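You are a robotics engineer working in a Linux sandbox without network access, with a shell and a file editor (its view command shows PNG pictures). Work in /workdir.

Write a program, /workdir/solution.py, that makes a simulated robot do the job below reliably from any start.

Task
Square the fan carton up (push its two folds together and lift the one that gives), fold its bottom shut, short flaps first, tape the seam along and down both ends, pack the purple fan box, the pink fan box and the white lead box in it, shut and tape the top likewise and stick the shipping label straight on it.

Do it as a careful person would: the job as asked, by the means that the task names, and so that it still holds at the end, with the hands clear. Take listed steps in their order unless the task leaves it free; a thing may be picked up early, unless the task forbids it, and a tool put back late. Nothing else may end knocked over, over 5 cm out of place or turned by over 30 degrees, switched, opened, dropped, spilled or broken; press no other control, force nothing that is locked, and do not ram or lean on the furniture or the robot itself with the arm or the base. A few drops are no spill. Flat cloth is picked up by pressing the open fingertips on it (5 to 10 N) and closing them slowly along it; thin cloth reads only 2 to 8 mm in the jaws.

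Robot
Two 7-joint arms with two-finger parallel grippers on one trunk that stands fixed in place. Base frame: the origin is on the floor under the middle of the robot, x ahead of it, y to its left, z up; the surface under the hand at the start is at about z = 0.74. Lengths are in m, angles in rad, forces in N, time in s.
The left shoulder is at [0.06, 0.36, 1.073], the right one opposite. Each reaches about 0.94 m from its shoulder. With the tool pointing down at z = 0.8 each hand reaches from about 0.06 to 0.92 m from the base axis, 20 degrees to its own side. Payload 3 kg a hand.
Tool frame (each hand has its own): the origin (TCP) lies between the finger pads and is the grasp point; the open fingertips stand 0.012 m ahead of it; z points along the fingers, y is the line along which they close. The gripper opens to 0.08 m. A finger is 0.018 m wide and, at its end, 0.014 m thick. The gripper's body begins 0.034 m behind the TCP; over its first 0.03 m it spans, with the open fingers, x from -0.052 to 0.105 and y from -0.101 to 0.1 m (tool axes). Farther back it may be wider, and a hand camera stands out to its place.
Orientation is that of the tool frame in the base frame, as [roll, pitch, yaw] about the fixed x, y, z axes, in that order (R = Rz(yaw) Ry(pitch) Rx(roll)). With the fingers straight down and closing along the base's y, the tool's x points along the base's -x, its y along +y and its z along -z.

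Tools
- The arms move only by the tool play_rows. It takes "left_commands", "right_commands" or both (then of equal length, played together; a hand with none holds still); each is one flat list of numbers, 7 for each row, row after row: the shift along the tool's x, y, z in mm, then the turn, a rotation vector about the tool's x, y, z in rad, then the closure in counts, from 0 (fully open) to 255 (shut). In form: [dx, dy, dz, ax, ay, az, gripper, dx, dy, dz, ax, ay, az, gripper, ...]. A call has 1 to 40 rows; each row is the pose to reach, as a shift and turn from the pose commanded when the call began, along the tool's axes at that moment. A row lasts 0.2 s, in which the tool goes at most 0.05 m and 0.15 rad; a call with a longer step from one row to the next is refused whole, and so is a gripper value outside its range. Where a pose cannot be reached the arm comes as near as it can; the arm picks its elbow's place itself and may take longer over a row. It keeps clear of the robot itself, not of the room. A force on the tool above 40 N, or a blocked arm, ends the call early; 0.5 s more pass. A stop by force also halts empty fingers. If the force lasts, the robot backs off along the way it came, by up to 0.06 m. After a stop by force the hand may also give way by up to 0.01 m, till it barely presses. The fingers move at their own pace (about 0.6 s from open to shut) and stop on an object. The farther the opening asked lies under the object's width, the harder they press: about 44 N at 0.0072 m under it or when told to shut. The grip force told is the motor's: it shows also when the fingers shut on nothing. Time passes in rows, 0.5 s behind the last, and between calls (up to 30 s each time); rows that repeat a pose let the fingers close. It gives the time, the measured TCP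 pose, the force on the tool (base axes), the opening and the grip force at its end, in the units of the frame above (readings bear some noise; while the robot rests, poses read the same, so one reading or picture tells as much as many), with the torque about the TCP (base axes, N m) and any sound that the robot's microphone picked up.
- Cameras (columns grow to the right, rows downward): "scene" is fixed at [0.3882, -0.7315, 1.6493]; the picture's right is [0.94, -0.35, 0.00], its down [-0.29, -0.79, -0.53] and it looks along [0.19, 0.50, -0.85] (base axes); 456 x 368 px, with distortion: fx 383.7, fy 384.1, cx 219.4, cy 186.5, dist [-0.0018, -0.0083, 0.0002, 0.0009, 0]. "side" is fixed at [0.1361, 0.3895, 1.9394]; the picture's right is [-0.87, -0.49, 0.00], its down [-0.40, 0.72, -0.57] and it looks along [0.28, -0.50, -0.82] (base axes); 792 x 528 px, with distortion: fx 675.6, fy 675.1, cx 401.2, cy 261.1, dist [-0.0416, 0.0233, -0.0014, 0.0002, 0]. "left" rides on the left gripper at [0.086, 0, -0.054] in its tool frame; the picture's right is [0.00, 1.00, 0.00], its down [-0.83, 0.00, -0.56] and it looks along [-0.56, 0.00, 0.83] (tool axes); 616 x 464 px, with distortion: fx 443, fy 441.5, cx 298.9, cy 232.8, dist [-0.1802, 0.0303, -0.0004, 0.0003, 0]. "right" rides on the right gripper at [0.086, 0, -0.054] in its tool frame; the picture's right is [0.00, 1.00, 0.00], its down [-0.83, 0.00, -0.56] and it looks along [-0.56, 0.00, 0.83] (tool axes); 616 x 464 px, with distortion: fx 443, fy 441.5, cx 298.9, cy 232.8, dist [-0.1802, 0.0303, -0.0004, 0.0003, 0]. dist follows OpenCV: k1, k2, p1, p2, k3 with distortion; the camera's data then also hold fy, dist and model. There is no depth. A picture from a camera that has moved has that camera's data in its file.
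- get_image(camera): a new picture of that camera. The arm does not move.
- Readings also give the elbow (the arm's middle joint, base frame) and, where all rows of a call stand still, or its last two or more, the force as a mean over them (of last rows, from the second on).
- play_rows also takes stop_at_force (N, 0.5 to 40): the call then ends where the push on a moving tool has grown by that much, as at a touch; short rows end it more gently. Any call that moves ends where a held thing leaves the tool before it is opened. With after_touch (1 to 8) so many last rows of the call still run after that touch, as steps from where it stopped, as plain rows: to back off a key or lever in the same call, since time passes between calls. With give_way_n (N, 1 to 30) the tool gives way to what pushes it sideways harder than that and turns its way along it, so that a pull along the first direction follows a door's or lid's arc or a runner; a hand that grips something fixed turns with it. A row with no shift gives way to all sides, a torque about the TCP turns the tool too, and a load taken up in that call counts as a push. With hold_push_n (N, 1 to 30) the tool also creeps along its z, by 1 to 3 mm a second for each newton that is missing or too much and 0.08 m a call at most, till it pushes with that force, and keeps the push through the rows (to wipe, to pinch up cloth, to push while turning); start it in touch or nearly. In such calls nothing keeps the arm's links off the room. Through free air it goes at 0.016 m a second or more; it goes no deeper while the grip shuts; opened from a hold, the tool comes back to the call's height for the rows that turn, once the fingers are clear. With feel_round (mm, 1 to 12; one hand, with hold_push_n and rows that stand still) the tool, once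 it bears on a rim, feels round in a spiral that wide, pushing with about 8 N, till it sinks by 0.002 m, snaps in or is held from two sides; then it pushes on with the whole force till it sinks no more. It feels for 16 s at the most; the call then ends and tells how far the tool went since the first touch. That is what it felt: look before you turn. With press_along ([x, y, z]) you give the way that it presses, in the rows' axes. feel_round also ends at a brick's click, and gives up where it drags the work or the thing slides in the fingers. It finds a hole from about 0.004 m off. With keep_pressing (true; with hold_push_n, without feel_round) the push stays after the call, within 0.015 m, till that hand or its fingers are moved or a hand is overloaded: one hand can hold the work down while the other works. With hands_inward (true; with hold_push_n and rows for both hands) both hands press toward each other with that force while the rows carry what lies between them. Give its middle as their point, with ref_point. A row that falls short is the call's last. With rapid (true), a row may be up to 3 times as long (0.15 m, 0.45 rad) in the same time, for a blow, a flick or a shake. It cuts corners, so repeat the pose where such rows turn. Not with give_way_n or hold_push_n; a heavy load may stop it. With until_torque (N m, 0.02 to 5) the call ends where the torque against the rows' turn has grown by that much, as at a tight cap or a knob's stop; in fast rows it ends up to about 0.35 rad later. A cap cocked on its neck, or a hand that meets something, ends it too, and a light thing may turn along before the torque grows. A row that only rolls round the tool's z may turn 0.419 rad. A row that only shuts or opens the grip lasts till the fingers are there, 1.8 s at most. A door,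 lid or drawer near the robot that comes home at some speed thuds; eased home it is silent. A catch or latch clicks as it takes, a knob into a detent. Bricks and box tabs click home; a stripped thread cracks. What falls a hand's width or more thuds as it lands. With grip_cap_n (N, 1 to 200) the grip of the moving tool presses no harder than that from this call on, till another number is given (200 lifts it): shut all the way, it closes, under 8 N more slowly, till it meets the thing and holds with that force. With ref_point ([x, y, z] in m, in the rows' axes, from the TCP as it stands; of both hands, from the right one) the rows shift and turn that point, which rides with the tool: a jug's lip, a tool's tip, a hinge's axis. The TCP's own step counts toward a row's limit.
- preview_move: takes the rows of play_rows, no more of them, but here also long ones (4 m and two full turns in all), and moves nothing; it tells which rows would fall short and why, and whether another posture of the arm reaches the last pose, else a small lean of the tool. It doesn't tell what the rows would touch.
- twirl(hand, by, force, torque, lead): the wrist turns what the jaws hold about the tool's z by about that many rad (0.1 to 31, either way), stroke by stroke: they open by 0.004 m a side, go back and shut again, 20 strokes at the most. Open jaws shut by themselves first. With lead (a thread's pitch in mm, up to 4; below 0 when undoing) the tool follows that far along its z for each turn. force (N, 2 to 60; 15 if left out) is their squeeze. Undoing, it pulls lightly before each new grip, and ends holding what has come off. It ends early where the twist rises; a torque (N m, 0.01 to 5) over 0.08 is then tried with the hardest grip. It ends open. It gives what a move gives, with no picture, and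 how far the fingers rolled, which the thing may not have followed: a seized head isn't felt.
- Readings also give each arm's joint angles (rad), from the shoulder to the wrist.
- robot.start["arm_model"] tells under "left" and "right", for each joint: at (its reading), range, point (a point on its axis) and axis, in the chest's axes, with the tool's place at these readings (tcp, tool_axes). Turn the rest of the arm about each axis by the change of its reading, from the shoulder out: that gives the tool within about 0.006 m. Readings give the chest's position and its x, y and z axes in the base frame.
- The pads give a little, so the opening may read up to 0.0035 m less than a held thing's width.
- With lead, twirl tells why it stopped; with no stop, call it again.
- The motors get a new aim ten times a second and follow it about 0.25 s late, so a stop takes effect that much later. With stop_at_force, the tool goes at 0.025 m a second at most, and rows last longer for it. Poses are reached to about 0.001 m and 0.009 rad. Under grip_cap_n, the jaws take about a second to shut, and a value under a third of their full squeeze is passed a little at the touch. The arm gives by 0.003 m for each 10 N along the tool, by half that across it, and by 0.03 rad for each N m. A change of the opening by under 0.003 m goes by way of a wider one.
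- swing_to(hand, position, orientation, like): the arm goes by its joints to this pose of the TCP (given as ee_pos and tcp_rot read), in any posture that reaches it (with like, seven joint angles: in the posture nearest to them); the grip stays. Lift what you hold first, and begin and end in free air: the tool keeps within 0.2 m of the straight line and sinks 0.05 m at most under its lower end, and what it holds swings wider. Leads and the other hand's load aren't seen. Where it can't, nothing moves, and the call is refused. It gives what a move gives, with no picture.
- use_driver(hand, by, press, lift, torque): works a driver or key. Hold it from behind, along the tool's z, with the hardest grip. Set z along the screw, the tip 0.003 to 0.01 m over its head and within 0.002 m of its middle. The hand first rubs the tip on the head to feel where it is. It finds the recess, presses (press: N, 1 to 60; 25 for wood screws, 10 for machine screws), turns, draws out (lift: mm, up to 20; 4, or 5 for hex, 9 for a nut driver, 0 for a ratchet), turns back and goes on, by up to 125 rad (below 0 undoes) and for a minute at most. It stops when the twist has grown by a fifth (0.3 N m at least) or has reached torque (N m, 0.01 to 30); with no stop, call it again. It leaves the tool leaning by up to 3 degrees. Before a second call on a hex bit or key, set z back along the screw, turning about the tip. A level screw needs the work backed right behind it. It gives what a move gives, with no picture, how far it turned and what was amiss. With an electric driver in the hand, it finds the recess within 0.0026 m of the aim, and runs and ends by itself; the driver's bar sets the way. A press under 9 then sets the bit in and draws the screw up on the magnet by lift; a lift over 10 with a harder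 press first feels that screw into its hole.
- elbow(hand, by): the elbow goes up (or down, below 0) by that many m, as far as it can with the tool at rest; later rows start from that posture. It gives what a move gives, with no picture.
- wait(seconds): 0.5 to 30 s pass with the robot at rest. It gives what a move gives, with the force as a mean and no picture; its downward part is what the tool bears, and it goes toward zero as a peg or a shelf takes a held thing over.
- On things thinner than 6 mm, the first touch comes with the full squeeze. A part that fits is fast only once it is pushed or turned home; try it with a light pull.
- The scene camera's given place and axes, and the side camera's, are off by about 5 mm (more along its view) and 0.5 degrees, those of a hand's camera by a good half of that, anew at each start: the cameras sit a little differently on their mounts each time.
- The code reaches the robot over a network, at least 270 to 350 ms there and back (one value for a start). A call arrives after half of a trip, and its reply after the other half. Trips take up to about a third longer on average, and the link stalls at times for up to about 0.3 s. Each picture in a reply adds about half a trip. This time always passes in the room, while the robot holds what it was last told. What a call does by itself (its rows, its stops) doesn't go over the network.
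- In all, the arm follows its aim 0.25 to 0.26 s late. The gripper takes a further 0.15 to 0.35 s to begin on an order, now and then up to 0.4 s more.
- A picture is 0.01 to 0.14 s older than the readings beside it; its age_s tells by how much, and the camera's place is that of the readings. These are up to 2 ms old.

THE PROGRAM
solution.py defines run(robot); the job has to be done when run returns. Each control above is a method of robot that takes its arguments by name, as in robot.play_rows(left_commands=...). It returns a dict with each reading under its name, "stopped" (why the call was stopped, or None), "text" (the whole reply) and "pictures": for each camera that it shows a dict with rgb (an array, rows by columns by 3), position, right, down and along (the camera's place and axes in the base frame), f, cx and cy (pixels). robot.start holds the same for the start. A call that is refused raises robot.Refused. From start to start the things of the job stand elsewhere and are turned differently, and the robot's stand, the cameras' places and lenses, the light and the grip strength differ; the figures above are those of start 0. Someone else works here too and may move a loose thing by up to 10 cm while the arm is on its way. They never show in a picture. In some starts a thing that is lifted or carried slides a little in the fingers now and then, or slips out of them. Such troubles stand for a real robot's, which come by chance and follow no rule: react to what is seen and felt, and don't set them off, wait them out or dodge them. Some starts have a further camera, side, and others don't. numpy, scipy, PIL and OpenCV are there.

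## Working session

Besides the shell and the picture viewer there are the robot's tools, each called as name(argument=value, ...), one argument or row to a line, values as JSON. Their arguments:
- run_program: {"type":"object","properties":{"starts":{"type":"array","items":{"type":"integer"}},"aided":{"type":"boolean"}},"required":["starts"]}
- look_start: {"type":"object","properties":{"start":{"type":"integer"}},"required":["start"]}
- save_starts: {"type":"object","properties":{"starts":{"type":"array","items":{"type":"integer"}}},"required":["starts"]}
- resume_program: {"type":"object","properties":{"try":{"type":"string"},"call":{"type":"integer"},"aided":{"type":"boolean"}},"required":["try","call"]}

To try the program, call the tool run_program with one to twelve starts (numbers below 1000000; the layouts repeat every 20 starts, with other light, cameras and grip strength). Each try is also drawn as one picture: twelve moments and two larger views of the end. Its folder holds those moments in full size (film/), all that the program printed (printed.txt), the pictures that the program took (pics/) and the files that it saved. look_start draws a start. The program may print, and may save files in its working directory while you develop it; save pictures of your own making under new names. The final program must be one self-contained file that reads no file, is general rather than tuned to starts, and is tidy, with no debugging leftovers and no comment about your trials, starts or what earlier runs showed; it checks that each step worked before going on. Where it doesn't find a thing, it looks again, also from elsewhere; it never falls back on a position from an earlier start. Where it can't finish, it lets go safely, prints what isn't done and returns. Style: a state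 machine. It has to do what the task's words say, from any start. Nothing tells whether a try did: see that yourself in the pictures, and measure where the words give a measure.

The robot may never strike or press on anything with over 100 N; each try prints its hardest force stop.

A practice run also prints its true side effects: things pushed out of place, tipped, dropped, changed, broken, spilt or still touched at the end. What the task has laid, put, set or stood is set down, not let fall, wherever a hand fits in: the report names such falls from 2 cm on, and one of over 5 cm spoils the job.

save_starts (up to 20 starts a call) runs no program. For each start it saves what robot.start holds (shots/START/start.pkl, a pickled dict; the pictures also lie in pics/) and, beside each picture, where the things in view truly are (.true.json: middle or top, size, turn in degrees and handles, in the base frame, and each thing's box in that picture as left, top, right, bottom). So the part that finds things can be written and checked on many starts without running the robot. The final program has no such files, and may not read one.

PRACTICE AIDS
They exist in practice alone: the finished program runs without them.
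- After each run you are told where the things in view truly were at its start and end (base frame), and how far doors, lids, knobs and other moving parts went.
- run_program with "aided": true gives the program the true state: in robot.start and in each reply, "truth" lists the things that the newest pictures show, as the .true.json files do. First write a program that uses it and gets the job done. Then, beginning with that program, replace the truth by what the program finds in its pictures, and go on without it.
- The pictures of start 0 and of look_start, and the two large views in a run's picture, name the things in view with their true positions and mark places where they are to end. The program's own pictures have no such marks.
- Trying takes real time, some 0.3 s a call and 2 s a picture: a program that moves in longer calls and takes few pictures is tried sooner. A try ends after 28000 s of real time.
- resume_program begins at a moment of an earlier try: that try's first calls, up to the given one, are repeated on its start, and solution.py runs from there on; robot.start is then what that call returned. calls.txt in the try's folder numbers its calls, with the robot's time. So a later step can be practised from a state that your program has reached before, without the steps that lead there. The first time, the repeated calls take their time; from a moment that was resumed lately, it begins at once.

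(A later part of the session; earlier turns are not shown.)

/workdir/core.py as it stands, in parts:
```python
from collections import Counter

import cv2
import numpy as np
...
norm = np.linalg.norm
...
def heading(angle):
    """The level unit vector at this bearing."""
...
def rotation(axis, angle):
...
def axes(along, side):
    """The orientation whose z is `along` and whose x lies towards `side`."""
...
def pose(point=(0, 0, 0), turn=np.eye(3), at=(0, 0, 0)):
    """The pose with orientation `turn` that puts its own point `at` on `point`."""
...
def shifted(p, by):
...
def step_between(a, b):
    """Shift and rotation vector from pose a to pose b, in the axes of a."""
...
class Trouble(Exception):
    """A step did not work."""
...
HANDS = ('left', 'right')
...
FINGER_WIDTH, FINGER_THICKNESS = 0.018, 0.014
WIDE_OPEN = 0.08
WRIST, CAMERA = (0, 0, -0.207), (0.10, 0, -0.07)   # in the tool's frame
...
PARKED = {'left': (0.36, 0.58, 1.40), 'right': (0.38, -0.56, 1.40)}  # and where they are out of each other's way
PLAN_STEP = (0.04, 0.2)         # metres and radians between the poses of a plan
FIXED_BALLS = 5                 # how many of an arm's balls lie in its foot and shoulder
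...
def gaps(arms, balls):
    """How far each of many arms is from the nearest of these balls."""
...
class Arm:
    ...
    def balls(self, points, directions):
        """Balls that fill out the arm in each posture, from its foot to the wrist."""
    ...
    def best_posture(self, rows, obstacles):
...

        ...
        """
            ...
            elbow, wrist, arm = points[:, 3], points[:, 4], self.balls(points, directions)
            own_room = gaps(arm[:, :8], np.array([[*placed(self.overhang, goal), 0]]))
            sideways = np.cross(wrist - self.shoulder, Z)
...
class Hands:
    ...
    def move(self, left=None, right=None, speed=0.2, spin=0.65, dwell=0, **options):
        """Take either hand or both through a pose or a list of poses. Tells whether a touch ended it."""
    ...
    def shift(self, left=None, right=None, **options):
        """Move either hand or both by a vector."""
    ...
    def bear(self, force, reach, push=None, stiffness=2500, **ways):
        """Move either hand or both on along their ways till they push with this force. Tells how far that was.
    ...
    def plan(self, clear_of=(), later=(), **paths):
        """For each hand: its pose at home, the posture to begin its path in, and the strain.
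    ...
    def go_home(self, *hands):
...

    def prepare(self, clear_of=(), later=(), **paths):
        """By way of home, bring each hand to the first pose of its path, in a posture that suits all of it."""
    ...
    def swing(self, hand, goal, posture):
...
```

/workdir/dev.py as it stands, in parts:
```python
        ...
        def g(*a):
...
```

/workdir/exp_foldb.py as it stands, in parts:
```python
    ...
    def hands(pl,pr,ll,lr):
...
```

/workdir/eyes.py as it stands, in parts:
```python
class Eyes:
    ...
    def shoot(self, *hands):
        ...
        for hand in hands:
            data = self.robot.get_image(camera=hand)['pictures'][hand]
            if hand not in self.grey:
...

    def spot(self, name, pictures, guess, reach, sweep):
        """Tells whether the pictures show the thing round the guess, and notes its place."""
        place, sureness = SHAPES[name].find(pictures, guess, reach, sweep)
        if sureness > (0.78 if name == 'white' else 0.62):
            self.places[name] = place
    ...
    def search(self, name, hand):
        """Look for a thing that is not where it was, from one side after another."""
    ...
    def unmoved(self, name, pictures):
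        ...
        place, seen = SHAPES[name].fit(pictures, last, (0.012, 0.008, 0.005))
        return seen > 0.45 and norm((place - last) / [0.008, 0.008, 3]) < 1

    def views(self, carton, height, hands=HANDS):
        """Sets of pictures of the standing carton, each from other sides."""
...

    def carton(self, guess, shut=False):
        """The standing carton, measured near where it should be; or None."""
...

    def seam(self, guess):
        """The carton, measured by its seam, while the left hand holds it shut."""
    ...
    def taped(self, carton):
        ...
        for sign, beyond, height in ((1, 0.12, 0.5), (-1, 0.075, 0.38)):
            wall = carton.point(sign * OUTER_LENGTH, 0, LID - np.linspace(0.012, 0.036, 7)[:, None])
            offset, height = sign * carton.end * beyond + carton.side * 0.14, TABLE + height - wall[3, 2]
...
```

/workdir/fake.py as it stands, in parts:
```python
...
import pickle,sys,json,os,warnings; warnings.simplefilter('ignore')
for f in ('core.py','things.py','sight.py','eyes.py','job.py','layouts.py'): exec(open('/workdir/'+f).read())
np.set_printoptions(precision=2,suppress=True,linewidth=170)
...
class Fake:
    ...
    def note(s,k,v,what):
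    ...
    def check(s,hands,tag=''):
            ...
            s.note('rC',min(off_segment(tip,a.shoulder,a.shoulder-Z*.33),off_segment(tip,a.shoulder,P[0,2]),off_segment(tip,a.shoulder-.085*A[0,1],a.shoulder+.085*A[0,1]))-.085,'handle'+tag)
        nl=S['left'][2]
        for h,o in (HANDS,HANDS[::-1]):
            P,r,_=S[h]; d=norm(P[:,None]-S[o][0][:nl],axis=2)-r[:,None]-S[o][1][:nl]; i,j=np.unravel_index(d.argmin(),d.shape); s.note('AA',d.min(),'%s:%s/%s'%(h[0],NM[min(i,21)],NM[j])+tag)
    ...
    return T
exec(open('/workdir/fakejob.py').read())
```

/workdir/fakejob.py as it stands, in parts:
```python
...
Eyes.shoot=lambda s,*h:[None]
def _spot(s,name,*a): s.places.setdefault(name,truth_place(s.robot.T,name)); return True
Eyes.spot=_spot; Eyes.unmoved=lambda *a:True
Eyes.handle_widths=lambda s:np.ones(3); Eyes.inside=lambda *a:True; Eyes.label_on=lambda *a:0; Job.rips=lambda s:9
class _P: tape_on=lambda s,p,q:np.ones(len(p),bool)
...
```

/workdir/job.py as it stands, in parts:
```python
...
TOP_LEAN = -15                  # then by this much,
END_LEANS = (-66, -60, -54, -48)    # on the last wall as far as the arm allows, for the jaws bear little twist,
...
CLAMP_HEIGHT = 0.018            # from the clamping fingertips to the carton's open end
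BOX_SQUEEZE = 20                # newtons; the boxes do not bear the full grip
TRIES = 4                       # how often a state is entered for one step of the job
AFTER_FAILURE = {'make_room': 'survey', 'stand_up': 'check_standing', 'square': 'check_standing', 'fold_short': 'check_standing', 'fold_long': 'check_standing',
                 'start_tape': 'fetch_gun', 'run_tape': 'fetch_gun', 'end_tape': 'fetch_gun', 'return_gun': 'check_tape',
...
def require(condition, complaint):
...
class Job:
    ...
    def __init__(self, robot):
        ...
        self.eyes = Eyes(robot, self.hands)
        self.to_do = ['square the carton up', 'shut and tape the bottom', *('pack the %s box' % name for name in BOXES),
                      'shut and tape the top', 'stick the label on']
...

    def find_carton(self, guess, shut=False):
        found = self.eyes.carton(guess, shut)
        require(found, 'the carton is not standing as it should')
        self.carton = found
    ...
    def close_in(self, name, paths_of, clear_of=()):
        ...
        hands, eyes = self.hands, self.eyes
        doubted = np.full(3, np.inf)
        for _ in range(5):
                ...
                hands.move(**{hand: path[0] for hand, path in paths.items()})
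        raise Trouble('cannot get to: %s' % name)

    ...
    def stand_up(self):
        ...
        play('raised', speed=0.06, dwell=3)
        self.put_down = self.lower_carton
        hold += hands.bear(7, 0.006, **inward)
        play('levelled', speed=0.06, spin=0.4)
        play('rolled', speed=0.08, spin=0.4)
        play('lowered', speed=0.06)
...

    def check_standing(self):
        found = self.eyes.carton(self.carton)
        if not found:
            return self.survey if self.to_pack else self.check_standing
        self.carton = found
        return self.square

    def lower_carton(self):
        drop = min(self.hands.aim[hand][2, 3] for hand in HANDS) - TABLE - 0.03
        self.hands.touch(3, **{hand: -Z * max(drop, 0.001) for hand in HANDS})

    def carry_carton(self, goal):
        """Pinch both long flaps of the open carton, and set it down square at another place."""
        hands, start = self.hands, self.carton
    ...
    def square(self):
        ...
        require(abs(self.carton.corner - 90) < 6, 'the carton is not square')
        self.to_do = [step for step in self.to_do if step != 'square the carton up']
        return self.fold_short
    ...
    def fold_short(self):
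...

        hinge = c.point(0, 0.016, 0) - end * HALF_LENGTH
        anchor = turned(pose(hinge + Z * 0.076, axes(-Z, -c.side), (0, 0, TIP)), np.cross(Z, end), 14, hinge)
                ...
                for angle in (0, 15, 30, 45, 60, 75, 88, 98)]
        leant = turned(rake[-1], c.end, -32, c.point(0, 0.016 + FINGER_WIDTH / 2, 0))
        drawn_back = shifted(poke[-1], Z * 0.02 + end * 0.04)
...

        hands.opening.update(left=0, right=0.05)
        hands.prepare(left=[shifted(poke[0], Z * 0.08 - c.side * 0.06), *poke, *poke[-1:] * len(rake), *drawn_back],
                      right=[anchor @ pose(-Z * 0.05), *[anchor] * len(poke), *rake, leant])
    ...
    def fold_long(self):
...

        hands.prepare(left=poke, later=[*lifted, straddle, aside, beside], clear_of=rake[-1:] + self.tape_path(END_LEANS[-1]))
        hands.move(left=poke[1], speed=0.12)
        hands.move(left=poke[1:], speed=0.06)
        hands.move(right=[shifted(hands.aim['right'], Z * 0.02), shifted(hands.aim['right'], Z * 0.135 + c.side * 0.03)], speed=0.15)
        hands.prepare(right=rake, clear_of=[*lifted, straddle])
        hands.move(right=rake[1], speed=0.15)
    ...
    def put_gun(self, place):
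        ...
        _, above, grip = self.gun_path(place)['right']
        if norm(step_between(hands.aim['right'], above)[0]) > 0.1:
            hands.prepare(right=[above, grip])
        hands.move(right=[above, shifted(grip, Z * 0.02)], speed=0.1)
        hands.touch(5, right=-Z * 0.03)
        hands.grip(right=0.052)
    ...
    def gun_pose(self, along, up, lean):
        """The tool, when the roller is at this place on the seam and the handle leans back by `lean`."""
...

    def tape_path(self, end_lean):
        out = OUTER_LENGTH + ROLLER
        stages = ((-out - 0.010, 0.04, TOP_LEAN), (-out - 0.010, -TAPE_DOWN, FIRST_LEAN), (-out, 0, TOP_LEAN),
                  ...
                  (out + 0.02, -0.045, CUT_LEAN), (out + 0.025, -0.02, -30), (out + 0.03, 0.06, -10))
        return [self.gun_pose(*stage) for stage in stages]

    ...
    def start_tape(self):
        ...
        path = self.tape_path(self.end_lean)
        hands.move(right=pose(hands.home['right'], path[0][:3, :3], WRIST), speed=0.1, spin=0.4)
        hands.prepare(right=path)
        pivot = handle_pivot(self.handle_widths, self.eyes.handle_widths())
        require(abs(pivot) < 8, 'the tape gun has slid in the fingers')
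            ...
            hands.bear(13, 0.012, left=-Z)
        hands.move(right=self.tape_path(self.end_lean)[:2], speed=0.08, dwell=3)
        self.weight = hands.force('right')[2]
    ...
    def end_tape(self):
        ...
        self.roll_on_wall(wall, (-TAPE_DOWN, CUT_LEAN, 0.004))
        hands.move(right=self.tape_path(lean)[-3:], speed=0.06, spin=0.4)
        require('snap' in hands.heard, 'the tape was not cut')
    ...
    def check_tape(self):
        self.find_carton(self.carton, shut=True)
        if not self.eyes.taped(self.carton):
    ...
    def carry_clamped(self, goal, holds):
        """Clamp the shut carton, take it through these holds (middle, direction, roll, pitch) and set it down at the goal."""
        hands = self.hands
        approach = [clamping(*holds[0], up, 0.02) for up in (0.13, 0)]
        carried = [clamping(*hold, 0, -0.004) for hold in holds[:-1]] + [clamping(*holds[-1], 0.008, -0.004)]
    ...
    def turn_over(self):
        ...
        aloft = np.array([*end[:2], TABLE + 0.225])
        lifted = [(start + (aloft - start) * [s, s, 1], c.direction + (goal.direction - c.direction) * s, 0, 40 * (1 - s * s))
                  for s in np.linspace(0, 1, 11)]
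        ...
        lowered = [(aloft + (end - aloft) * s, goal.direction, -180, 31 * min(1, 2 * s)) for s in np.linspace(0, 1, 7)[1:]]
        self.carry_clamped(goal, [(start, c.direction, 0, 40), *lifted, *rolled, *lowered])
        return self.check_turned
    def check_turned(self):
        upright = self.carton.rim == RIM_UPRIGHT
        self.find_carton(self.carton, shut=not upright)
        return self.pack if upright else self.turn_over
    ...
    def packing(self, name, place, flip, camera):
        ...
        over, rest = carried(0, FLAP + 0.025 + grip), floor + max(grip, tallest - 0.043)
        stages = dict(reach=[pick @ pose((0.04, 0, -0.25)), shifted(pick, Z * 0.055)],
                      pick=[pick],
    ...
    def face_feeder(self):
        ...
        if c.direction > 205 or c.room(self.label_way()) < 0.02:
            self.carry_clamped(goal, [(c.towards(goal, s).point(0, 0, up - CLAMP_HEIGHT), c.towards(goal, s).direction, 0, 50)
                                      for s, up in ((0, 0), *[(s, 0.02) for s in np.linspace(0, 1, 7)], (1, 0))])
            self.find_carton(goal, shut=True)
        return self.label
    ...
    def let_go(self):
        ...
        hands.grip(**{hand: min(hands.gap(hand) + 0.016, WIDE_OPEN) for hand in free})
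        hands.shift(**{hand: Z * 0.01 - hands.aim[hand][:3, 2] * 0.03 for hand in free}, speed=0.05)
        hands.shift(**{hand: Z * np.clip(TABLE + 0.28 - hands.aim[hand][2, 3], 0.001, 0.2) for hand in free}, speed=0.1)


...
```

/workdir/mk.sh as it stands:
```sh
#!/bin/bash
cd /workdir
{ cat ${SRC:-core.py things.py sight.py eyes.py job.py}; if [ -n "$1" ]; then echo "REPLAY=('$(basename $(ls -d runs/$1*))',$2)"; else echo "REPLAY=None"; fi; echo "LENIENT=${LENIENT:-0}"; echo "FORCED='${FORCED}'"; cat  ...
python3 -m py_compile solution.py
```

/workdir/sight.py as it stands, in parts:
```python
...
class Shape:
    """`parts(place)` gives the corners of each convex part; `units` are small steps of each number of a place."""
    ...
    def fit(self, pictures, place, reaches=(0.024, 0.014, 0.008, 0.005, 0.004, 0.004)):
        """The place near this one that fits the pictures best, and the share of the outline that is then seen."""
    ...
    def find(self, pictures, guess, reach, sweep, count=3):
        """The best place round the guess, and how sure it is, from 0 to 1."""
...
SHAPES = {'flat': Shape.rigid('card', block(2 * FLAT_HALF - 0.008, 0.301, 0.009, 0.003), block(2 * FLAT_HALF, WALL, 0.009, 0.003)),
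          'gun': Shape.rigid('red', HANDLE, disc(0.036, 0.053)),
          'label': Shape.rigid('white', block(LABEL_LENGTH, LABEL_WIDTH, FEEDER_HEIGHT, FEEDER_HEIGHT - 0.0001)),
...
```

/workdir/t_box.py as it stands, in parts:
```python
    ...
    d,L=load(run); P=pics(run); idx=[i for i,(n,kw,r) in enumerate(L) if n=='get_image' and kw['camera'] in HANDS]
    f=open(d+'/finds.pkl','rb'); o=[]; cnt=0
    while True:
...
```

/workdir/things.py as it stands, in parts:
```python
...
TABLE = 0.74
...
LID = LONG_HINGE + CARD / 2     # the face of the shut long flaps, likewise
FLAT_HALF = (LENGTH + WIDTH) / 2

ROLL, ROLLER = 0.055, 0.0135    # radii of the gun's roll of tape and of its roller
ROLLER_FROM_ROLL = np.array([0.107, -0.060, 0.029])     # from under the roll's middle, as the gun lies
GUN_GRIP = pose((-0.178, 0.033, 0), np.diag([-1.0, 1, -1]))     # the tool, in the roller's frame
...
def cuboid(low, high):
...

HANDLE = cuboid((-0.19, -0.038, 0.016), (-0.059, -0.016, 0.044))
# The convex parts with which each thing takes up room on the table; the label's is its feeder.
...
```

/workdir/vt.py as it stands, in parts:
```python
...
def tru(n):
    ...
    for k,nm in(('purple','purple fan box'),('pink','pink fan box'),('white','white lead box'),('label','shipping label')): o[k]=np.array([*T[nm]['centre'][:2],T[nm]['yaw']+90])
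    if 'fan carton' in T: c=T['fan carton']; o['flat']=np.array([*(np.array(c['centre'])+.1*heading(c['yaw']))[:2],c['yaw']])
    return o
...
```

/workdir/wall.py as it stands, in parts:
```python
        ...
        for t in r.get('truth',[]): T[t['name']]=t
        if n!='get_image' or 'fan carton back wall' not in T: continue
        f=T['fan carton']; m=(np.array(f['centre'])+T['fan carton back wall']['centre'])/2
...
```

```bash
cd /workdir; python3 - <<'E'
s=open('core.py').read()
s=s.replace("own_room = gaps(arm[:, :8], np.array(","own_room = gaps(arm[:, :12], np.array(")
s=s.replace('''    def prepare(self, clear_of=(), later=(), **paths):''','''    def unwind(self, hand):
        """Swing home from wherever the hand is, into an easy posture."""
        goal = pose(self.home[hand], axes(-Z, -X), WRIST)
        self.swing(hand, goal, self.plan(**{hand: [goal]})[hand][1])

    def prepare(self, clear_of=(), later=(), **paths):''')
open('core.py','w').write(s)

s=open('job.py').read()
def rep(a,b,n=1):
    global s
    assert s.count(a)>=1,a
    s=s.replace(a,b)
# anchor and hold
rep("hinge = c.point(0, 0.016, 0) - end * HALF_LENGTH","hinge = c.point(0, 0.021, 0) - end * HALF_LENGTH")
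rep("c.point(0, 0.016 + FINGER_WIDTH / 2, 0))","c.point(0, 0.021 + FINGER_WIDTH / 2, 0))")
rep("hands.opening.update(left=0, right=0.05)\n        hands.prepare(left=[shifted(poke[0]","hands.opening.update(left=0, right=WIDE_OPEN)\n        hands.prepare(left=[shifted(poke[0]")
rep("""        hands.move(right=[shifted(hands.aim['right'], Z * 0.02), shifted(hands.aim['right'], Z * 0.135 + c.side * 0.03)], speed=0.15)
""","""        if hands.aim['right'][2, 3] < c.point(0, 0, FLAP)[2]:
            drawn_out = shifted(hands.aim['right'], Z * 0.022 + c.side * 0.018)
            hands.move(right=[drawn_out, shifted(drawn_out, Z * 0.113 + c.side * 0.012)], speed=0.1)
""")
# stand up
rep("""        self.put_down = self.lower_carton
        hold += hands.bear(7, 0.006, **inward)
""","""        hold += hands.bear(7, 0.006, **inward)
        self.put_down = self.lower_carton
""")
rep("""        found = self.eyes.carton(self.carton)
        if not found:
            return self.survey if self.to_pack else self.check_standing
        self.carton = found
        return self.square
""","""        found = self.eyes.carton(self.carton)
        if self.to_do[0] == 'square the carton up' and (not found or self.eyes.flat()):
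            return self.survey
        require(found, 'the carton is not standing as it should')
        self.carton = found
        return self.square
""")
# gun aloft
rep("""        if norm(step_between(hands.aim['right'], above)[0]) > 0.1:
            hands.prepare(right=[above, grip])
""","""        if norm(step_between(hands.aim['right'], above)[0]) > 0.1:
            hands.move(right=self.gun_aloft(), speed=0.15, spin=0.5)
            hands.prepare(right=[above, grip])
""")
rep('''    def tape_path(self, end_lean):
''','''    def gun_aloft(self):
        """The tool at home, with the gun hanging down from it and the handle's end clear of the forearm."""
        side = heading(min(self.carton.direction, 195) + 90)
        return pose(self.hands.home['right'], rotation(side, -TOP_LEAN) @ axes(side, -Z) @ GUN_GRIP[:3, :3], WRIST)

    def tape_path(self, end_lean):
''')
rep("        return [self.gun_pose(*stage) for stage in stages]","        return [self.gun_aloft(), *(self.gun_pose(*stage) for stage in stages), self.gun_aloft()]")
rep("""        hands.move(right=pose(hands.home['right'], path[0][:3, :3], WRIST), speed=0.1, spin=0.4)
        hands.prepare(right=path)
""","""        hands.move(right=path[0], speed=0.1, spin=0.4)
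        hands.prepare(right=path)
        hands.move(right=path[1], dwell=2)
""")
rep("hands.move(right=self.tape_path(self.end_lean)[:2], speed=0.08, dwell=3)","hands.move(right=self.tape_path(self.end_lean)[1:3], speed=0.08, dwell=3)")
rep("hands.move(right=self.tape_path(lean)[-3:], speed=0.06, spin=0.4)","hands.move(right=self.tape_path(lean)[-4:-1], speed=0.06, spin=0.4)")
rep("clear_of=rake[-1:] + self.tape_path(END_LEANS[-1]))","clear_of=rake[-1:] + self.tape_path(END_LEANS[-1])[1:-1])")
# face feeder
rep("""            self.carry_clamped(goal, [(c.towards(goal, s).point(0, 0, up - CLAMP_HEIGHT), c.towards(goal, s).direction, 0, 50)
                                      for s, up in ((0, 0), *[(s, 0.02) for s in np.linspace(0, 1, 7)], (1, 0))])
""","""            way = [c.towards(goal, share) for share in (0, *np.linspace(0, 1, 7), 1)]
            self.carry_clamped(goal, [(on.point(0, 0, -CLAMP_HEIGHT), on.direction, 0, 50) for on in way])
""")
rep("reach=[pick @ pose((0.04, 0, -0.25))","reach=[pick @ pose((0.07, 0, -0.25))")
open('job.py','w').write(s)

s=open('eyes.py').read()
rep("np.linspace(0.012, 0.036, 7)","np.linspace(0.010, 0.034, 7)")
open('eyes.py','w').write(s)
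E
cat > t_flat.py <<'E'
exec(open('vt.py').read())
for run in sys.argv[1:]:
    d,L=load(run); P=pics(run); idx=[i for i,(n,kw,r) in enumerate(L) if n=='get_image' and kw['camera'] in HANDS]
    f=open(d+'/finds.pkl','rb'); cnt=0
    while True:
        try: n,fn,name,g,(pl,s),T=pickle.load(f)
        except EOFError: break
        if name=='flat' and pl is not None: flat=pl
        if name!='carton' or L[n][1]['where'][-1][0]!='check_standing': continue
        cnt+=1
        if cnt>3: break
        k=idx.index(n); ps=P[k-1:k+1]; p,s2=SHAPES['flat'].find(ps,flat,0.12,30)
        o='%s %d standing %.2f flat %.2f'%(run[-7:],n,s,s2)
        if abs(g[3]-90)<8:
            for A in((0,0,0,0),(88,88,40,0),(88,88,40,40)):
                p,s3=Shape.carton(RIM_UPSIDE_DOWN,False).find(ps,[*g[:4],*A],.12,30); o+=' | %.2f %s'%(s3,p*[1000,1000,1,1,1,1,1,1])
            B=T['fan carton back wall']; print(np.round((np.array(B['centre'])+T['fan carton']['centre'])*500), T['fan carton']['yaw']+360,[round(T['fan carton %s bottom flap'%k]['now']) for k in('right','left','front','back')])
        print(o)
E
export OMP_NUM_THREADS=1 OPENBLAS_NUM_THREADS=1; (timeout 500 python3 t_flat.py 048_start39 048_start77 048_start23 > /tmp/a.txt 2>&1 &  timeout 500 python3 t_flat.py 048_start28 048_start61 048_start34 > /tmp/b.txt 2>&1; wait); cat /tmp/a.txt /tmp/b.txt
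```

```text
start39 55 standing 0.78 flat 0.98
[ 351. -261.  748.] 263.0 [0, 0, 0, 0]
start39 70 standing 0.61 flat 0.97 | 0.61 [ 346.4 -384.   263.    89.8   38.1   14.1    8.7   18.9] | 0.62 [ 340.9 -355.   262.1   91.6   88.    88.    51.1    4.9] | 0.70 [ 306.6 -241.7  263.5   89.8   88.    88.1   83.1   42.1]
[ 351. -261.  748.] 263.0 [0, 0, 0, 0]
start39 76 standing 0.66 flat 0.98 | 0.66 [ 378.4 -359.6  263.6   90.     4.    21.5   14.1    2. ] | 0.65 [ 373.4 -359.   266.4   87.8   87.5   88.    44.6    1.2] | 0.66 [ 379.2 -359.6  263.6   90.6   46.3   60.1   13.8   57.5]
start77 51 standing 0.89 flat 0.44
[ 632. -154.  891.] 189.0 [86, 87, 39, -2]
start77 93 standing 0.77 flat 0.45 | 0.77 [ 635.  -158.2  188.9   89.6    3.    -1.7   -5.6    0.9] | 0.87 [ 634.2 -154.1  189.7   88.5   88.    88.    39.4   -1.7] | 0.83 [ 634.1 -153.9  190.4   87.8   88.    88.    40.3   64.7]
[ 632. -156.  891.] 189.0 [86, 87, 38, 0]
start77 108 standing 0.80 flat 0.42 | 0.80 [ 635.1 -161.3  188.6   90.2    2.7    1.2   -4.3    2.8] | 0.86 [ 634.3 -156.8  190.2   88.3   88.    88.    38.8    0. ] | 0.82 [ 634.1 -156.5  191.1   87.4   88.    88.    40.    41.6]
start23 64 standing 0.95 flat 0.43
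[ 528. -304.  891.] 203.0 [-1, 0, 0, 0]
start23 110 standing 0.95 flat 0.43 | 0.95 [ 528.7 -304.1  203.4   89.5   -1.4    0.5    0.1    0.3] | 0.71 [ 522.1 -308.   202.6   87.    88.    88.    -0.8    0.4] | 0.58 [ 521.9 -308.1  202.6   86.7   88.    88.    -0.8   16.3]
[ 526. -306.  891.] 204.0 [8, 0, 0, 0]
start23 140 standing 0.96 flat 0.46 | 0.96 [ 526.6 -304.7  204.2   88.8    5.2    0.8    0.5   -0.2] | 0.75 [ 525.9 -304.2  204.4   88.1   88.    88.     0.8   -1. ] | 0.58 [ 525.9 -304.2  204.7   87.9   88.    88.     0.8   71.3]
start28 53 standing 0.92 flat 0.42
[ 477. -111.  891.] 215.0 [86, 88, 42, -1]
start28 95 standing 0.74 flat 0.40 | 0.74 [ 478.2 -111.8  216.8   88.    13.1   15.6   52.3    0.2] | 0.90 [ 476.5 -111.7  216.7   86.7   88.    88.    44.    -0.7] | 0.84 [ 476.  -110.3  217.8   86.1   88.    88.    47.4   88.6]
[ 475. -114.  891.] 217.0 [86, 88, 42, 0]
start28 110 standing 0.78 flat 0.38 | 0.78 [ 476.5 -114.   218.5   88.    14.1   13.4   47.3    0.8] | 0.90 [ 474.6 -113.8  218.5   86.5   88.    88.    43.4   -0.3] | 0.84 [ 474.5 -113.   219.2   86.2   88.    88.    44.4   84.3]
start61 65 standing 0.92 flat 0.43
[430. -66. 891.] 235.0 [18, 0, 0, 0]
start61 96 standing 0.94 flat 0.40 | 0.94 [433.5 -63.5 235.6  90.    1.5   2.7   0.9   0.1] | 0.75 [433.5 -62.4 235.9  89.7  88.   88.   56.4  -0.3] | 0.59 [433.8 -62.3 236.2  89.8  88.   88.   56.9  56.6]
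start34 40 standing 0.91 flat 0.40
[ 428. -174.  891.] 223.0 [0, 0, 0, 0]
start34 70 standing 0.96 flat 0.45 | 0.96 [ 429.9 -176.   224.2   88.4   -0.2    0.7   -0.6    1. ] | 0.61 [ 446.5 -158.   223.5  102.6   88.    88.    -1.2   -1.9] | 0.52 [ 429.3 -175.   225.6   87.6   88.    88.     1.     0.5]
[ 428. -176.  891.] 223.0 [0, 0, 0, 0]
start34 100 standing 0.96 flat 0.35 | 0.96 [ 429.9 -176.8  223.7   88.6   -0.2    0.7   -0.8    0.9] | 0.56 [ 429.1 -175.8  225.    87.6   88.    88.     1.9   -1.2] | 0.53 [ 429.2 -175.8  224.9   87.8   88.    88.    -0.1   -0.2]
```

```bash
cd /workdir; python3 - <<'E'
def rep(a,b):
    global s
    assert s.count(a)>=1,a
    s=s.replace(a,b)
s=open('core.py').read()
rep("from collections import Counter\n","from collections import Counter\nfrom contextlib import suppress\n")
a=s.index("    def unwind("); b=s.index("    def prepare(")
s=s[:a]+'''    def retreat(self, *hands):
        """Back off, rise and go home, as far as each can be done; where no straight way leads home, swing there."""
        with suppress(Trouble):
            self.shift(**{hand: Z * 0.01 - self.aim[hand][:3, 2] * 0.03 for hand in hands}, speed=0.05)
        with suppress(Trouble):
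            self.shift(**{hand: Z * np.clip(SAFE_HEIGHT - self.aim[hand][2, 3], 0.001, 0.25) for hand in hands}, speed=0.1)
        try:
            self.go_home(*hands)
        except Trouble:
            for hand in hands:
                goal = pose(self.home[hand], axes(-Z, -X), WRIST)
                self.swing(hand, goal, self.plan(**{hand: [goal]})[hand][1])

'''+s[b:]
rep("PLAN_STEP = ","SAFE_HEIGHT = 1.07              # of the tool, over all that stands on the table\nPLAN_STEP = ")
open('core.py','w').write(s)

s=open('job.py').read()
rep("""        hands.shift(**{hand: Z * 0.01 - hands.aim[hand][:3, 2] * 0.03 for hand in free}, speed=0.05)
        hands.shift(**{hand: Z * np.clip(TABLE + 0.28 - hands.aim[hand][2, 3], 0.001, 0.2) for hand in free}, speed=0.1)
""","""        hands.retreat(*free)
""")
rep("""    def find_carton(self, guess, shut=False):
        found = self.eyes.carton(guess, shut)
""","""    def find_carton(self, guess, flaps=OPEN):
        found, _ = self.eyes.carton(guess, flaps)
""")
s=s.replace(", shut=True)",", SHUT)").replace("self.find_carton(self.carton, shut=not upright)","self.find_carton(self.carton, OPEN if upright else SHUT)")
a=s.index("    def check_standing("); b=s.index("    def lower_carton(")
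s=s[:a]+'''    def check_standing(self):
        eyes = self.eyes
        found, flaps = eyes.carton(self.carton, OPEN, *SPRUNG)
        if self.to_do[0] == SQUARING and (not found or eyes.spot('flat', eyes.latest, eyes.places['flat'], 0.15, 40, 0.8)):
            return self.survey
        require(found, 'the carton is not standing as it should')
        self.carton = found
        if flaps is OPEN or self.to_do[0] == SQUARING:
            return self.square
        self.hands.go_home('right')
        return self.fold_long

'''+s[b:]
rep("self.to_do = ['square the carton up', ","self.to_do = [SQUARING, ")
rep("if step != 'square the carton up']","if step != SQUARING]")
rep("TRIES = 4 ","SQUARING = 'square the carton up'\nTRIES = 4 ")
rep("""        hands.prepare(left=poke, later=""","""        hands.opening.update(left=0, right=WIDE_OPEN)
        hands.prepare(left=poke, later=""")
a=s.index("        doubted = np.full(3, np.inf)"); b=s.index("        raise Trouble('cannot get to")
s=s[:a]+'''        doubted, confirmed = np.full(3, np.inf), False
        for _ in range(6):
            last = eyes.places[name]
            paths = paths_of(last)
            hands.prepare(clear_of, **paths)
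            if not eyes.spot(name, eyes.shoot(*paths), last, 0.13, 40, 0.8) and not confirmed:
                eyes.search(name, list(paths)[-1])
                confirmed = alike(eyes.places[name], last, 0.008, 3)
            elif alike(eyes.places[name], last, 0.025, 8):
                paths = paths_of(eyes.places[name])
                hands.move(**{hand: path[1] for hand, path in paths.items()}, speed=0.15)
                if eyes.unmoved(name, eyes.shoot(*paths)) or alike(eyes.places[name], doubted, 0.004, 2):
                    return paths
                doubted, confirmed = eyes.places[name], False
                hands.move(**{hand: path[0] for hand, path in paths.items()})
'''+s[b:]
open('job.py','w').write(s)

s=open('things.py').read()
rep("HANDLE = cuboid(",'''def alike(place, another, distance, angle):
    return norm((place - another) / [distance, distance, angle]) < 1


HANDLE = cuboid(''')
rep("FLAT_HALF = (LENGTH + WIDTH) / 2\n","""FLAT_HALF = (LENGTH + WIDTH) / 2
# How far the near, far, left and right flap are folded in; those that were let go half way have sprung back.
OPEN, SHUT, SPRUNG = (0, 0, 0, 0), (), [(88, 88, 40, 0), (88, 88, 40, 40)]
""")
open('things.py','w').write(s)

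s=open('eyes.py').read()
rep("def spot(self, name, pictures, guess, reach, sweep):","def spot(self, name, pictures, guess, reach, sweep, least=0.62):")
rep("if sureness > (0.78 if name == 'white' else 0.62):","if sureness > max(least, 0.78 * (name == 'white')):")
rep("norm((place - last) / [0.008, 0.008, 3]) < 1","alike(place, last, 0.008, 3)")
a=s.index("    def carton("); b=s.index("    def seam(")
s=s[:a]+'''    def carton(self, guess, *states):
        """The standing carton, measured near where it should be, and which of these states its flaps are in; or None."""
        for pictures in self.views(guess, 0.42 if states == (SHUT,) else 0.48):
            fits = [(*Shape.carton(guess.rim, flaps is SHUT).find(pictures, [*guess.place, *flaps], 0.12, 30), flaps) for flaps in states]
            place, sureness, flaps = max(fits, key=lambda fit: fit[1])
            if sureness > 0.62:
                return Carton(*place[:4], guess.rim), flaps
        return None, None

'''+s[b:]
open('eyes.py','w').write(s)

s=open('fake.py').read()
rep("""        nl=S['left'][2]
""","""            B=a.balls(P,A)[0][8:13]; s.note('rC',(norm(B[:,:3]-tip,axis=1)-B[:,3]).min()-.015,'handle/fore'+tag)
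        nl=S['left'][2]
""")
open('fake.py','w').write(s)
s=open('fakejob.py').read()
rep("def _spot(s,name,*a): s.places","def _spot(s,name,*a):\n    if sys._getframe(1).f_code.co_name=='check_standing': return False\n    s.places")
open('fakejob.py','w').write(s)
E
export OMP_NUM_THREADS=1 OPENBLAS_NUM_THREADS=1; time timeout 570 python3 fake.py > fake_all.txt 2>&1; cut -c1-220 fake_all.txt
```

```text
 0 sta:0.52,-0.35,221 squ:0.54,-0.25,196 L-54 tur:0.48,-0.32,180 squ:0.53,-0.26,197 L-54 t=1016
     check_standing: rC 0.004 carton:93@loo25
 1 sta:0.38,-0.17,221 squ:0.43,-0.06,234 L-66 tur:0.41,-0.12,180 squ:0.37,-0.04,242 L-66 fac:0.41,-0.12,180 t=1109
     fold_short: AA 0.018 l:h/knob@fol359
     fold_long: AA 0.020 l:wr/f7@fol391
     turn_over: rC -0.013 leaflet:link15@car585
     square: rJ 0.035 j4@car306
     fold_short: lJ 0.032 j4@fol351; AA 0.018 l:h/knob@fol359
     start_tape: rC 0.002 leaflet:link15@sta506
     face_feeder: lJ 0.073 j2@car593
 2 sta:0.53,-0.24,221 squ:0.54,-0.17,200 L-60 tur:0.53,-0.23,180 squ:0.54,-0.14,202 L-66 fac:0.53,-0.14,180 t=1073
 3 sta:0.46,-0.36,221 squ:0.51,-0.31,202 L-66 tur:0.46,-0.36,180 squ:0.46,-0.29,205 L-66 fac:0.46,-0.21,180 t=1108
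     stand_up: lJ 0.060 j5@pla258
     check_standing: rC 0.002 carton:47@loo25
     fold_short: AA 0.018 l:h/knob@fol359
     white: rC 0.003 label:h18@pac673
     fold_short: lC 0.006 label:h53@fol360; AA 0.018 l:h/knob@fol359
 4 sta:0.43,-0.24,221 squ:0.48,-0.13,214 L-54 tur:0.46,-0.16,180 squ:0.39,-0.04,239 L-66 fac:0.46,-0.12,180 t=1056
     fold_short: AA 0.018 l:h/knob@fol359
     face_feeder: CC 0.005 sweep@fac708
 5 sta:0.43,-0.25,221 squ:0.48,-0.18,219 L-66 tur:0.46,-0.22,180 squ:0.40,-0.13,229 L-66 fac:0.46,-0.18,180 t=1057
     fold_short: AA 0.018 l:h/knob@fol359
     square: rJ 0.074 j4@car306
     fold_short: AA 0.018 l:h/knob@fol359
     fold_long: lJ 0.050 j7@fol382; AA 0.018 l:wr/f7@fol391
 6 sta:0.52,-0.16,221 squ:0.54,-0.14,202 L-66 tur:0.48,-0.15,180 squ:0.53,-0.14,204 L-66 t=1005
 7 sta:0.43,-0.15,221 squ:0.48,-0.10,214 L-54 tur:0.46,-0.12,180 squ:0.43,-0.05,224 L-60 fac:0.46,-0.12,180 t=1054
 8 sta:0.43,-0.18,221 squ:0.48,-0.11,214 L-54 tur:0.46,-0.18,180 squ:0.43,-0.05,225 L-54 fac:0.46,-0.12,180 t=1079
     label: AA 0.018 l:h/wr@lab760
 9 sta:0.52,-0.31,221 squ:0.54,-0.21,198 L-60 tur:0.47,-0.27,180 squ:0.52,-0.22,202 L-54 t=1034
     check_standing: rC 0.007 carton:93@loo25
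10 sta:0.52,-0.20,221 squ:0.54,-0.14,202 L-66 tur:0.48,-0.17,180 squ:0.53,-0.14,204 L-66 t=1010
     white: rC 0.002 label:h24@pac673
11 sta:0.52,-0.18,221 squ:0.54,-0.14,202 L-66 tur:0.50,-0.17,180 squ:0.54,-0.14,202 L-66 t=1007
     label: AA 0.016 r:f23/wr@lab761
12 sta:0.48,-0.29,221 squ:0.53,-0.22,200 L-54 tur:0.46,-0.25,180 squ:0.45,-0.11,228 L-66 fac:0.46,-0.18,180 t=1055
     check_standing: rC 0.007 carton:93@loo25
     square: rJ 0.065 j4@car306
     fold_short: AA 0.018 l:h/knob@fol359
13 sta:0.48,-0.32,221 squ:0.53,-0.24,198 L-54 tur:0.46,-0.27,180 squ:0.44,-0.13,226 L-66 fac:0.46,-0.22,180 t=1062
     check_standing: rC 0.006 carton:93@loo25
     square: rJ 0.065 j4@car306
     fold_short: AA 0.018 l:h/knob@fol359
     fold_long: lJ 0.061 j7@fol382; AA 0.021 l:wr/f7@fol391
14 sta:0.38,-0.25,221 squ:0.43,-0.18,221 L-66 tur:0.41,-0.22,180 squ:0.34,-0.09,239 L-66 fac:0.41,-0.18,180 t=1064
     fold_short: AA 0.018 l:h/knob@fol359
     square: rJ 0.035 j4@car306
     fold_short: lJ 0.079 j4@fol351; AA 0.018 l:h/knob@fol359
     face_feeder: CC 0.005 sweep@fac708
15 sta:0.48,-0.25,221 squ:0.53,-0.16,202 L-60 tur:0.46,-0.24,180 squ:0.48,-0.13,214 L-54 fac:0.46,-0.16,180 t=1068
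     stand_up: rC 0.002 red:h33@pla258
     square: rJ 0.068 j4@car306
16 sta:0.54,-0.22,221 squ:0.55,-0.14,200 L-66 tur:0.54,-0.19,180 squ:0.55,-0.14,200 L-66 t=1010
17 sta:0.63,-0.25,221 squ:0.64,-0.14,188 L-66 tur:0.63,-0.15,180 whi:0.63,-0.21,180 squ:0.64,-0.14,188 L-66 t=1069
     stand_up: lJ 0.056 j4@pla258
     fold_long: AA 0.018 l:l7/f7@fol392
     return_gun: rC 0.006 leaflet:h104@put434
     turn_over: lC 0.006 purple:h54@car593
     fold_short: lJ 0.061 j5@fol357
     return_gun: rC 0.006 leaflet:h104@put434
18 sta:0.57,-0.24,221 squ:0.57,-0.16,196 L-66 tur:0.57,-0.22,180 squ:0.57,-0.14,197 L-66 t=1015
     stand_up: lC 0.006 white:h76@pla258
19 sta:0.38,-0.24,221 squ:0.43,-0.17,223 L-66 tur:0.41,-0.22,180 squ:0.35,-0.08,239 L-66 fac:0.41,-0.17,180 t=1088
     stand_up: rJ 0.015 j2@pla258
     fold_short: AA 0.018 l:h/knob@fol359
     square: rJ 0.035 j4@car306
     fold_short: AA 0.018 l:h/knob@fol359
real	6m38.192s
user	12m51.550s
sys	0m0.282s
```

```bash
cd /workdir; sed -i 's/0, 40 \* (1 - s \* s))/0, 45 * (1 - s * s))/; s/\[(start, c.direction, 0, 40), \*lifted/[lifted[0], *lifted/; s/approach = \[clamping(\*holds\[0\], up, 0.02)/approach = [clamping(*holds[0], up, 0.015)/' job.py; export OMP_NUM_THREADS=1 OPENBLAS_NUM_THREADS=1; END=turn_over timeout 500 python3 fake.py 1 14 17 19 | cut -c1-200; ./mk.sh; cp job.py bak/job_049.py; cp core.py bak/core_049.py
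```

```text
 1 sta:0.38,-0.17,221 squ:0.43,-0.06,234 L-66 tur:0.41,-0.12,180 t=454
     fold_short: AA 0.018 l:h/knob@fol359
     fold_long: AA 0.020 l:wr/f7@fol391
14 sta:0.38,-0.25,221 squ:0.43,-0.18,221 L-66 tur:0.41,-0.22,180 t=411
     fold_short: AA 0.018 l:h/knob@fol359
17 sta:0.63,-0.25,221 squ:0.64,-0.14,188 L-66 tur:0.63,-0.15,180 t=430
     stand_up: lJ 0.056 j4@pla258
     fold_long: AA 0.018 l:l7/f7@fol392
     return_gun: rC 0.006 leaflet:h104@put434
     turn_over: lC 0.006 purple:h54@car593
19 sta:0.38,-0.24,221 squ:0.43,-0.17,223 L-66 tur:0.41,-0.22,180 t=435
     stand_up: rJ 0.015 j2@pla258
     fold_short: AA 0.018 l:h/knob@fol359
```

run_program(
  starts=[34,45,39,61,64,77,28,20,27,32,33,38],
  aided=true,
)

```text
start 34: the program ran to its end; ended at 597 s after 261 calls; force stops 0; side effects: none; picture: runs/049_start34/film.png
truly, at the start (base frame, m): fan carton middle [0.398, -0.17, 0.742], turned -90.0 degrees; purple fan box middle [0.335, 0.088, 0.778], turned -90.0 degrees; fan carton inside top [0.353, -0.17, 0.843], turned -90.0 degrees; pink fan box middle [0.308, 0.227, 0.778], turned 166.0 degrees; white lead box middle [0.348, 0.009, 0.76], turned -89.0 degrees; shipping label middle [0.518, 0.06, 0.815], turned -90.0 degrees; label feeder middle [0.544, 0.06, 0.777], turned -90.0 degrees; leaflet middle [0.737, -0.29, 0.873], turned -90.0 degrees; fan carton left top flap middle [0.495, -0.15, 0.749], turned to 0.0 degrees (shut 90.0, open 0.0); fan carton front top flap middle [0.499, -0.17, 0.742], turned to 0.0 degrees (shut 90.0, open 0.0); fan carton back top flap middle [0.499, -0.37, 0.753], turned to 0.0 degrees (shut 90.0, open 0.0); fan carton left wall middle [0.398, -0.15, 0.749], turned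 to 2.0 degrees (shut 90.0, open 0.0); fan carton right top flap middle [0.495, -0.39, 0.745], turned to -0.0 degrees (shut 90.0, open 0.0); fan carton back wall middle [0.398, -0.37, 0.753], turned to 178.0 degrees (shut 90.0, open 0.0); fan carton right wall middle [0.398, -0.39, 0.745], turned to 2.0 degrees (shut 90.0, open 0.0); red scrap tray middle [0.498, 0.375, 0.755], turned -90.0 degrees
truly, at the end (base frame, m): fan carton middle [0.36, -0.106, 0.891], turned -134.0 degrees; purple fan box middle [0.335, 0.088, 0.778], turned -90.0 degrees; fan carton inside top [0.433, -0.176, 0.936], turned -134.0 degrees; pink fan box middle [0.308, 0.227, 0.778], turned 166.0 degrees; white lead box middle [0.348, 0.009, 0.76], turned -89.0 degrees; shipping label middle [0.518, 0.06, 0.815], turned -90.0 degrees; fan carton back bottom flap middle [0.466, -0.216, 0.942], turned to 89.9 degrees (shut 90.0, open 0.0); fan carton right bottom flap middle [0.383, -0.231, 0.938], turned to 89.9 degrees (shut 90.0, open 0.0); fan carton back wall middle [0.503, -0.251, 0.891], turned to 91.8 degrees (shut 90.0, open 0.0); fan carton right wall middle [0.347, -0.267, 0.891], turned to 88.2 degrees (shut 90.0, open 0.0); red scrap tray middle [0.498, 0.375, 0.755], turned -90.0 degrees; new impeller middle [0.373, 0.415, 0.752], turned -90.0 degrees; fan carton front bottom flap middle [0.396, -0.141, 0.942], turned to 90.1 degrees (shut 90.0, open 0.0); fan carton left bottom flap middle [0.48, -0.126, 0.938], turned to 89.9 degrees (shut 90.0, open 0.0); label feeder middle [0.544, 0.06, 0.777], turned -90.0 degrees; red tape gun middle [0.406, -0.613, 0.769], turned 11.0 degrees
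truly, parts that move: fan carton left top flap turns from 90 (shut) to 0 (open) degrees: 0 at the start, 0 to 0 on the way, -0 at the end; fan carton front top flap turns from 90 (shut) to 0 (open) degrees: 0 at the start, 0 to 5.5 on the way, 2.7 at the end; fan carton back top flap turns from 90 (shut) to 0 (open) degrees: 0 at the start, 0 to 8.2 on the way, 1.2 at the end; fan carton left wall turns from 90 (shut) to 0 (open) degrees: 2 at the start, 2 to 135 on the way, 88.2 at the end; fan carton right top flap turns from 90 (shut) to 0 (open) degrees: -0 at the start, -0 to -0 on the way, 0 at the end; fan carton back wall turns from 90 (shut) to 0 (open) degrees: 178 at the start, 45 to 178 on the way, 91.8 at the end; fan carton right wall turns from 90 (shut) to 0 (open) degrees: 2 at the start, 2 to 135 on the way, 88.2 at the end; fan carton back bottom flap turns from 90 (shut) to 0 (open) degrees: 0 at the start, -20 to 90.2 on the way, 89.9 at the end
#121    pivot -0.7
#193    taped True
#199   turn_over failed: the carton is not clamped
#215   turn_over failed: the carton is not clamped
#231   turn_over failed: the carton is not clamped
#247   turn_over failed: the carton is not clamped
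#261 Not done: pack the purple box; pack the pink box; pack the white box; shut and tape the top; stick the label on.

start 45: the program ran to its end; ended at 626 s after 263 calls; force stops 1, the hardest at 41 N; side effects: none; picture: runs/049_start45/film.png
truly, at the start (base frame, m): fan carton middle [0.448, -0.17, 0.742], turned -90.0 degrees; purple fan box middle [0.385, 0.088, 0.778], turned -90.0 degrees; fan carton inside top [0.403, -0.17, 0.843], turned -90.0 degrees; pink fan box middle [0.342, 0.25, 0.778], turned -66.0 degrees; white lead box middle [0.398, 0.009, 0.76], turned -89.0 degrees; shipping label middle [0.568, 0.06, 0.815], turned -90.0 degrees; leaflet middle [0.787, -0.29, 0.873], turned -90.0 degrees; label feeder middle [0.594, 0.06, 0.777], turned -90.0 degrees; fan carton back top flap middle [0.549, -0.37, 0.753], turned to 0.0 degrees (shut 90.0, open 0.0); fan carton left top flap middle [0.545, -0.15, 0.749], turned to 0.0 degrees (shut 90.0, open 0.0); fan carton front top flap middle [0.549, -0.17, 0.742], turned to 0.0 degrees (shut 90.0, open 0.0); fan carton back wall middle [0.448, -0.37, 0.753], turned to 178.0 degrees (shut 90.0, open 0.0); fan carton left wall middle [0.448, -0.15, 0.749], turned to 2.0 degrees (shut 90.0, open 0.0); red scrap tray middle [0.548, 0.375, 0.755], turned -90.0 degrees; fan carton back bottom flap middle [0.347, -0.37, 0.753], turned to 0.0 degrees (shut 90.0, open 0.0); fan carton left bottom flap middle [0.351, -0.15, 0.749], turned to 0.0 degrees (shut 90.0, open 0.0)
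truly, at the end (base frame, m): fan carton middle [0.419, -0.109, 0.891], turned -135.0 degrees; purple fan box middle [0.385, 0.088, 0.778], turned -90.0 degrees; fan carton inside top [0.49, -0.182, 0.936], turned -135.0 degrees; pink fan box middle [0.342, 0.25, 0.778], turned -66.0 degrees; white lead box middle [0.398, 0.009, 0.76], turned -89.0 degrees; shipping label middle [0.568, 0.06, 0.815], turned -90.0 degrees; fan carton right bottom flap middle [0.439, -0.235, 0.938], turned to 90.0 degrees (shut 90.0, open 0.0); fan carton back bottom flap middle [0.522, -0.223, 0.942], turned to 89.9 degrees (shut 90.0, open 0.0); fan carton right wall middle [0.401, -0.27, 0.891], turned to 88.1 degrees (shut 90.0, open 0.0); fan carton back wall middle [0.557, -0.259, 0.891], turned to 91.9 degrees (shut 90.0, open 0.0); new impeller middle [0.423, 0.415, 0.752], turned -90.0 degrees; red scrap tray middle [0.548, 0.375, 0.755], turned -90.0 degrees; fan carton front bottom flap middle [0.455, -0.146, 0.942], turned to 90.2 degrees (shut 90.0, open 0.0); fan carton left bottom flap middle [0.538, -0.133, 0.938], turned to 89.9 degrees (shut 90.0, open 0.0); red tape gun middle [0.458, -0.613, 0.769], turned 10.0 degrees; broken impeller middle [0.343, 0.495, 0.752], turned -90.0 degrees
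truly, parts that move: fan carton back top flap turns from 90 (shut) to 0 (open) degrees: 0 at the start, -1.3 to 8.1 on the way, 1.1 at the end; fan carton left top flap turns from 90 (shut) to 0 (open) degrees: 0 at the start, 0 to 0 on the way, -0 at the end; fan carton front top flap turns from 90 (shut) to 0 (open) degrees: 0 at the start, -1 to 6.7 on the way, 0.5 at the end; fan carton back wall turns from 90 (shut) to 0 (open) degrees: 178 at the start, 45 to 178 on the way, 91.9 at the end; fan carton left wall turns from 90 (shut) to 0 (open) degrees: 2 at the start, 2 to 135 on the way, 88.1 at the end; fan carton back bottom flap turns from 90 (shut) to 0 (open) degrees: 0 at the start, -20.7 to 90.2 on the way, 89.9 at the end; fan carton left bottom flap turns from 90 (shut) to 0 (open) degrees: 0 at the start, 0 to 96.1 on the way, 89.9 at the end; fan carton right top flap turns from 90 (shut) to 0 (open) degrees: -0 at the start, -0 to -0 on the way, 0 at the end
#76   fold_long failed: a move was cut short: stopped in row 2 (right hand): the force on the tool passed its limit at 41 N (the readings are from after the stop); the commanded pose is now the measured one
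#126    pivot -0.9
#195    taped True
#201   turn_over failed: the carton is not clamped
#217   turn_over failed: the carton is not clamped
#233   turn_over failed: the carton is not clamped
#249   turn_over failed: the carton is not clamped
#263 Not done: pack the purple box; pack the pink box; pack the white box; shut and tape the top; stick the label on.

start 39: the program ran to its end; ended at 748 s after 328 calls; force stops 1, the hardest at 48 N; side effects: none; picture: runs/049_start39/film.png
truly, at the start (base frame, m): fan carton middle [0.36, -0.174, 0.742], turned -97.0 degrees; purple fan box middle [0.347, 0.076, 0.778], turned -90.0 degrees; fan carton inside top [0.316, -0.168, 0.843], turned -97.0 degrees; pink fan box middle [0.322, 0.283, 0.778], turned -129.0 degrees; white lead box middle [0.365, 0.009, 0.76], turned -89.0 degrees; shipping label middle [0.548, 0.062, 0.815], turned -90.0 degrees; leaflet middle [0.718, -0.316, 0.873], turned -89.0 degrees; label feeder middle [0.574, 0.062, 0.777], turned -90.0 degrees; red scrap tray middle [0.498, 0.375, 0.755], turned -90.0 degrees; fan carton back top flap middle [0.437, -0.384, 0.753], turned to 0.0 degrees (shut 90.0, open 0.0); fan carton front top flap middle [0.461, -0.186, 0.742], turned to 0.0 degrees (shut 90.0, open 0.0); fan carton left top flap middle [0.459, -0.165, 0.749], turned to 0.0 degrees (shut 90.0, open 0.0); fan carton back wall middle [0.336, -0.372, 0.753], turned to 178.0 degrees (shut 90.0, open 0.0); new impeller middle [0.373, 0.415, 0.752], turned -90.0 degrees; fan carton left wall middle [0.363, -0.154, 0.749], turned to 2.0 degrees (shut 90.0, open 0.0); fan carton right wall middle [0.334, -0.392, 0.745], turned to 2.0 degrees (shut 90.0,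 open 0.0)
truly, at the end (base frame, m): fan carton middle [0.334, -0.079, 0.891], turned -128.0 degrees; purple fan box middle [0.347, 0.076, 0.778], turned -90.0 degrees; fan carton inside top [0.414, -0.142, 0.936], turned -128.0 degrees; pink fan box middle [0.322, 0.283, 0.778], turned -129.0 degrees; white lead box middle [0.345, 0.021, 0.76], turned -84.0 degrees; shipping label middle [0.548, 0.062, 0.815], turned -90.0 degrees; fan carton back bottom flap middle [0.45, -0.178, 0.942], turned to 89.9 degrees (shut 90.0, open 0.0); fan carton right bottom flap middle [0.369, -0.201, 0.938], turned to 89.9 degrees (shut 90.0, open 0.0); fan carton back wall middle [0.49, -0.21, 0.891], turned to 91.9 degrees (shut 90.0, open 0.0); red scrap tray middle [0.498, 0.375, 0.755], turned -90.0 degrees; fan carton right wall middle [0.337, -0.24, 0.891], turned to 88.1 degrees (shut 90.0, open 0.0); new impeller middle [0.373, 0.415, 0.752], turned -90.0 degrees; fan carton left wall middle [0.487, -0.049, 0.891], turned to 88.1 degrees (shut 90.0, open 0.0); red tape gun middle [0.411, -0.587, 0.769], turned 33.0 degrees; fan carton left bottom flap middle [0.455, -0.087, 0.938], turned to 89.9 degrees (shut 90.0, open 0.0); label feeder middle [0.574, 0.062, 0.777], turned -90.0 degrees
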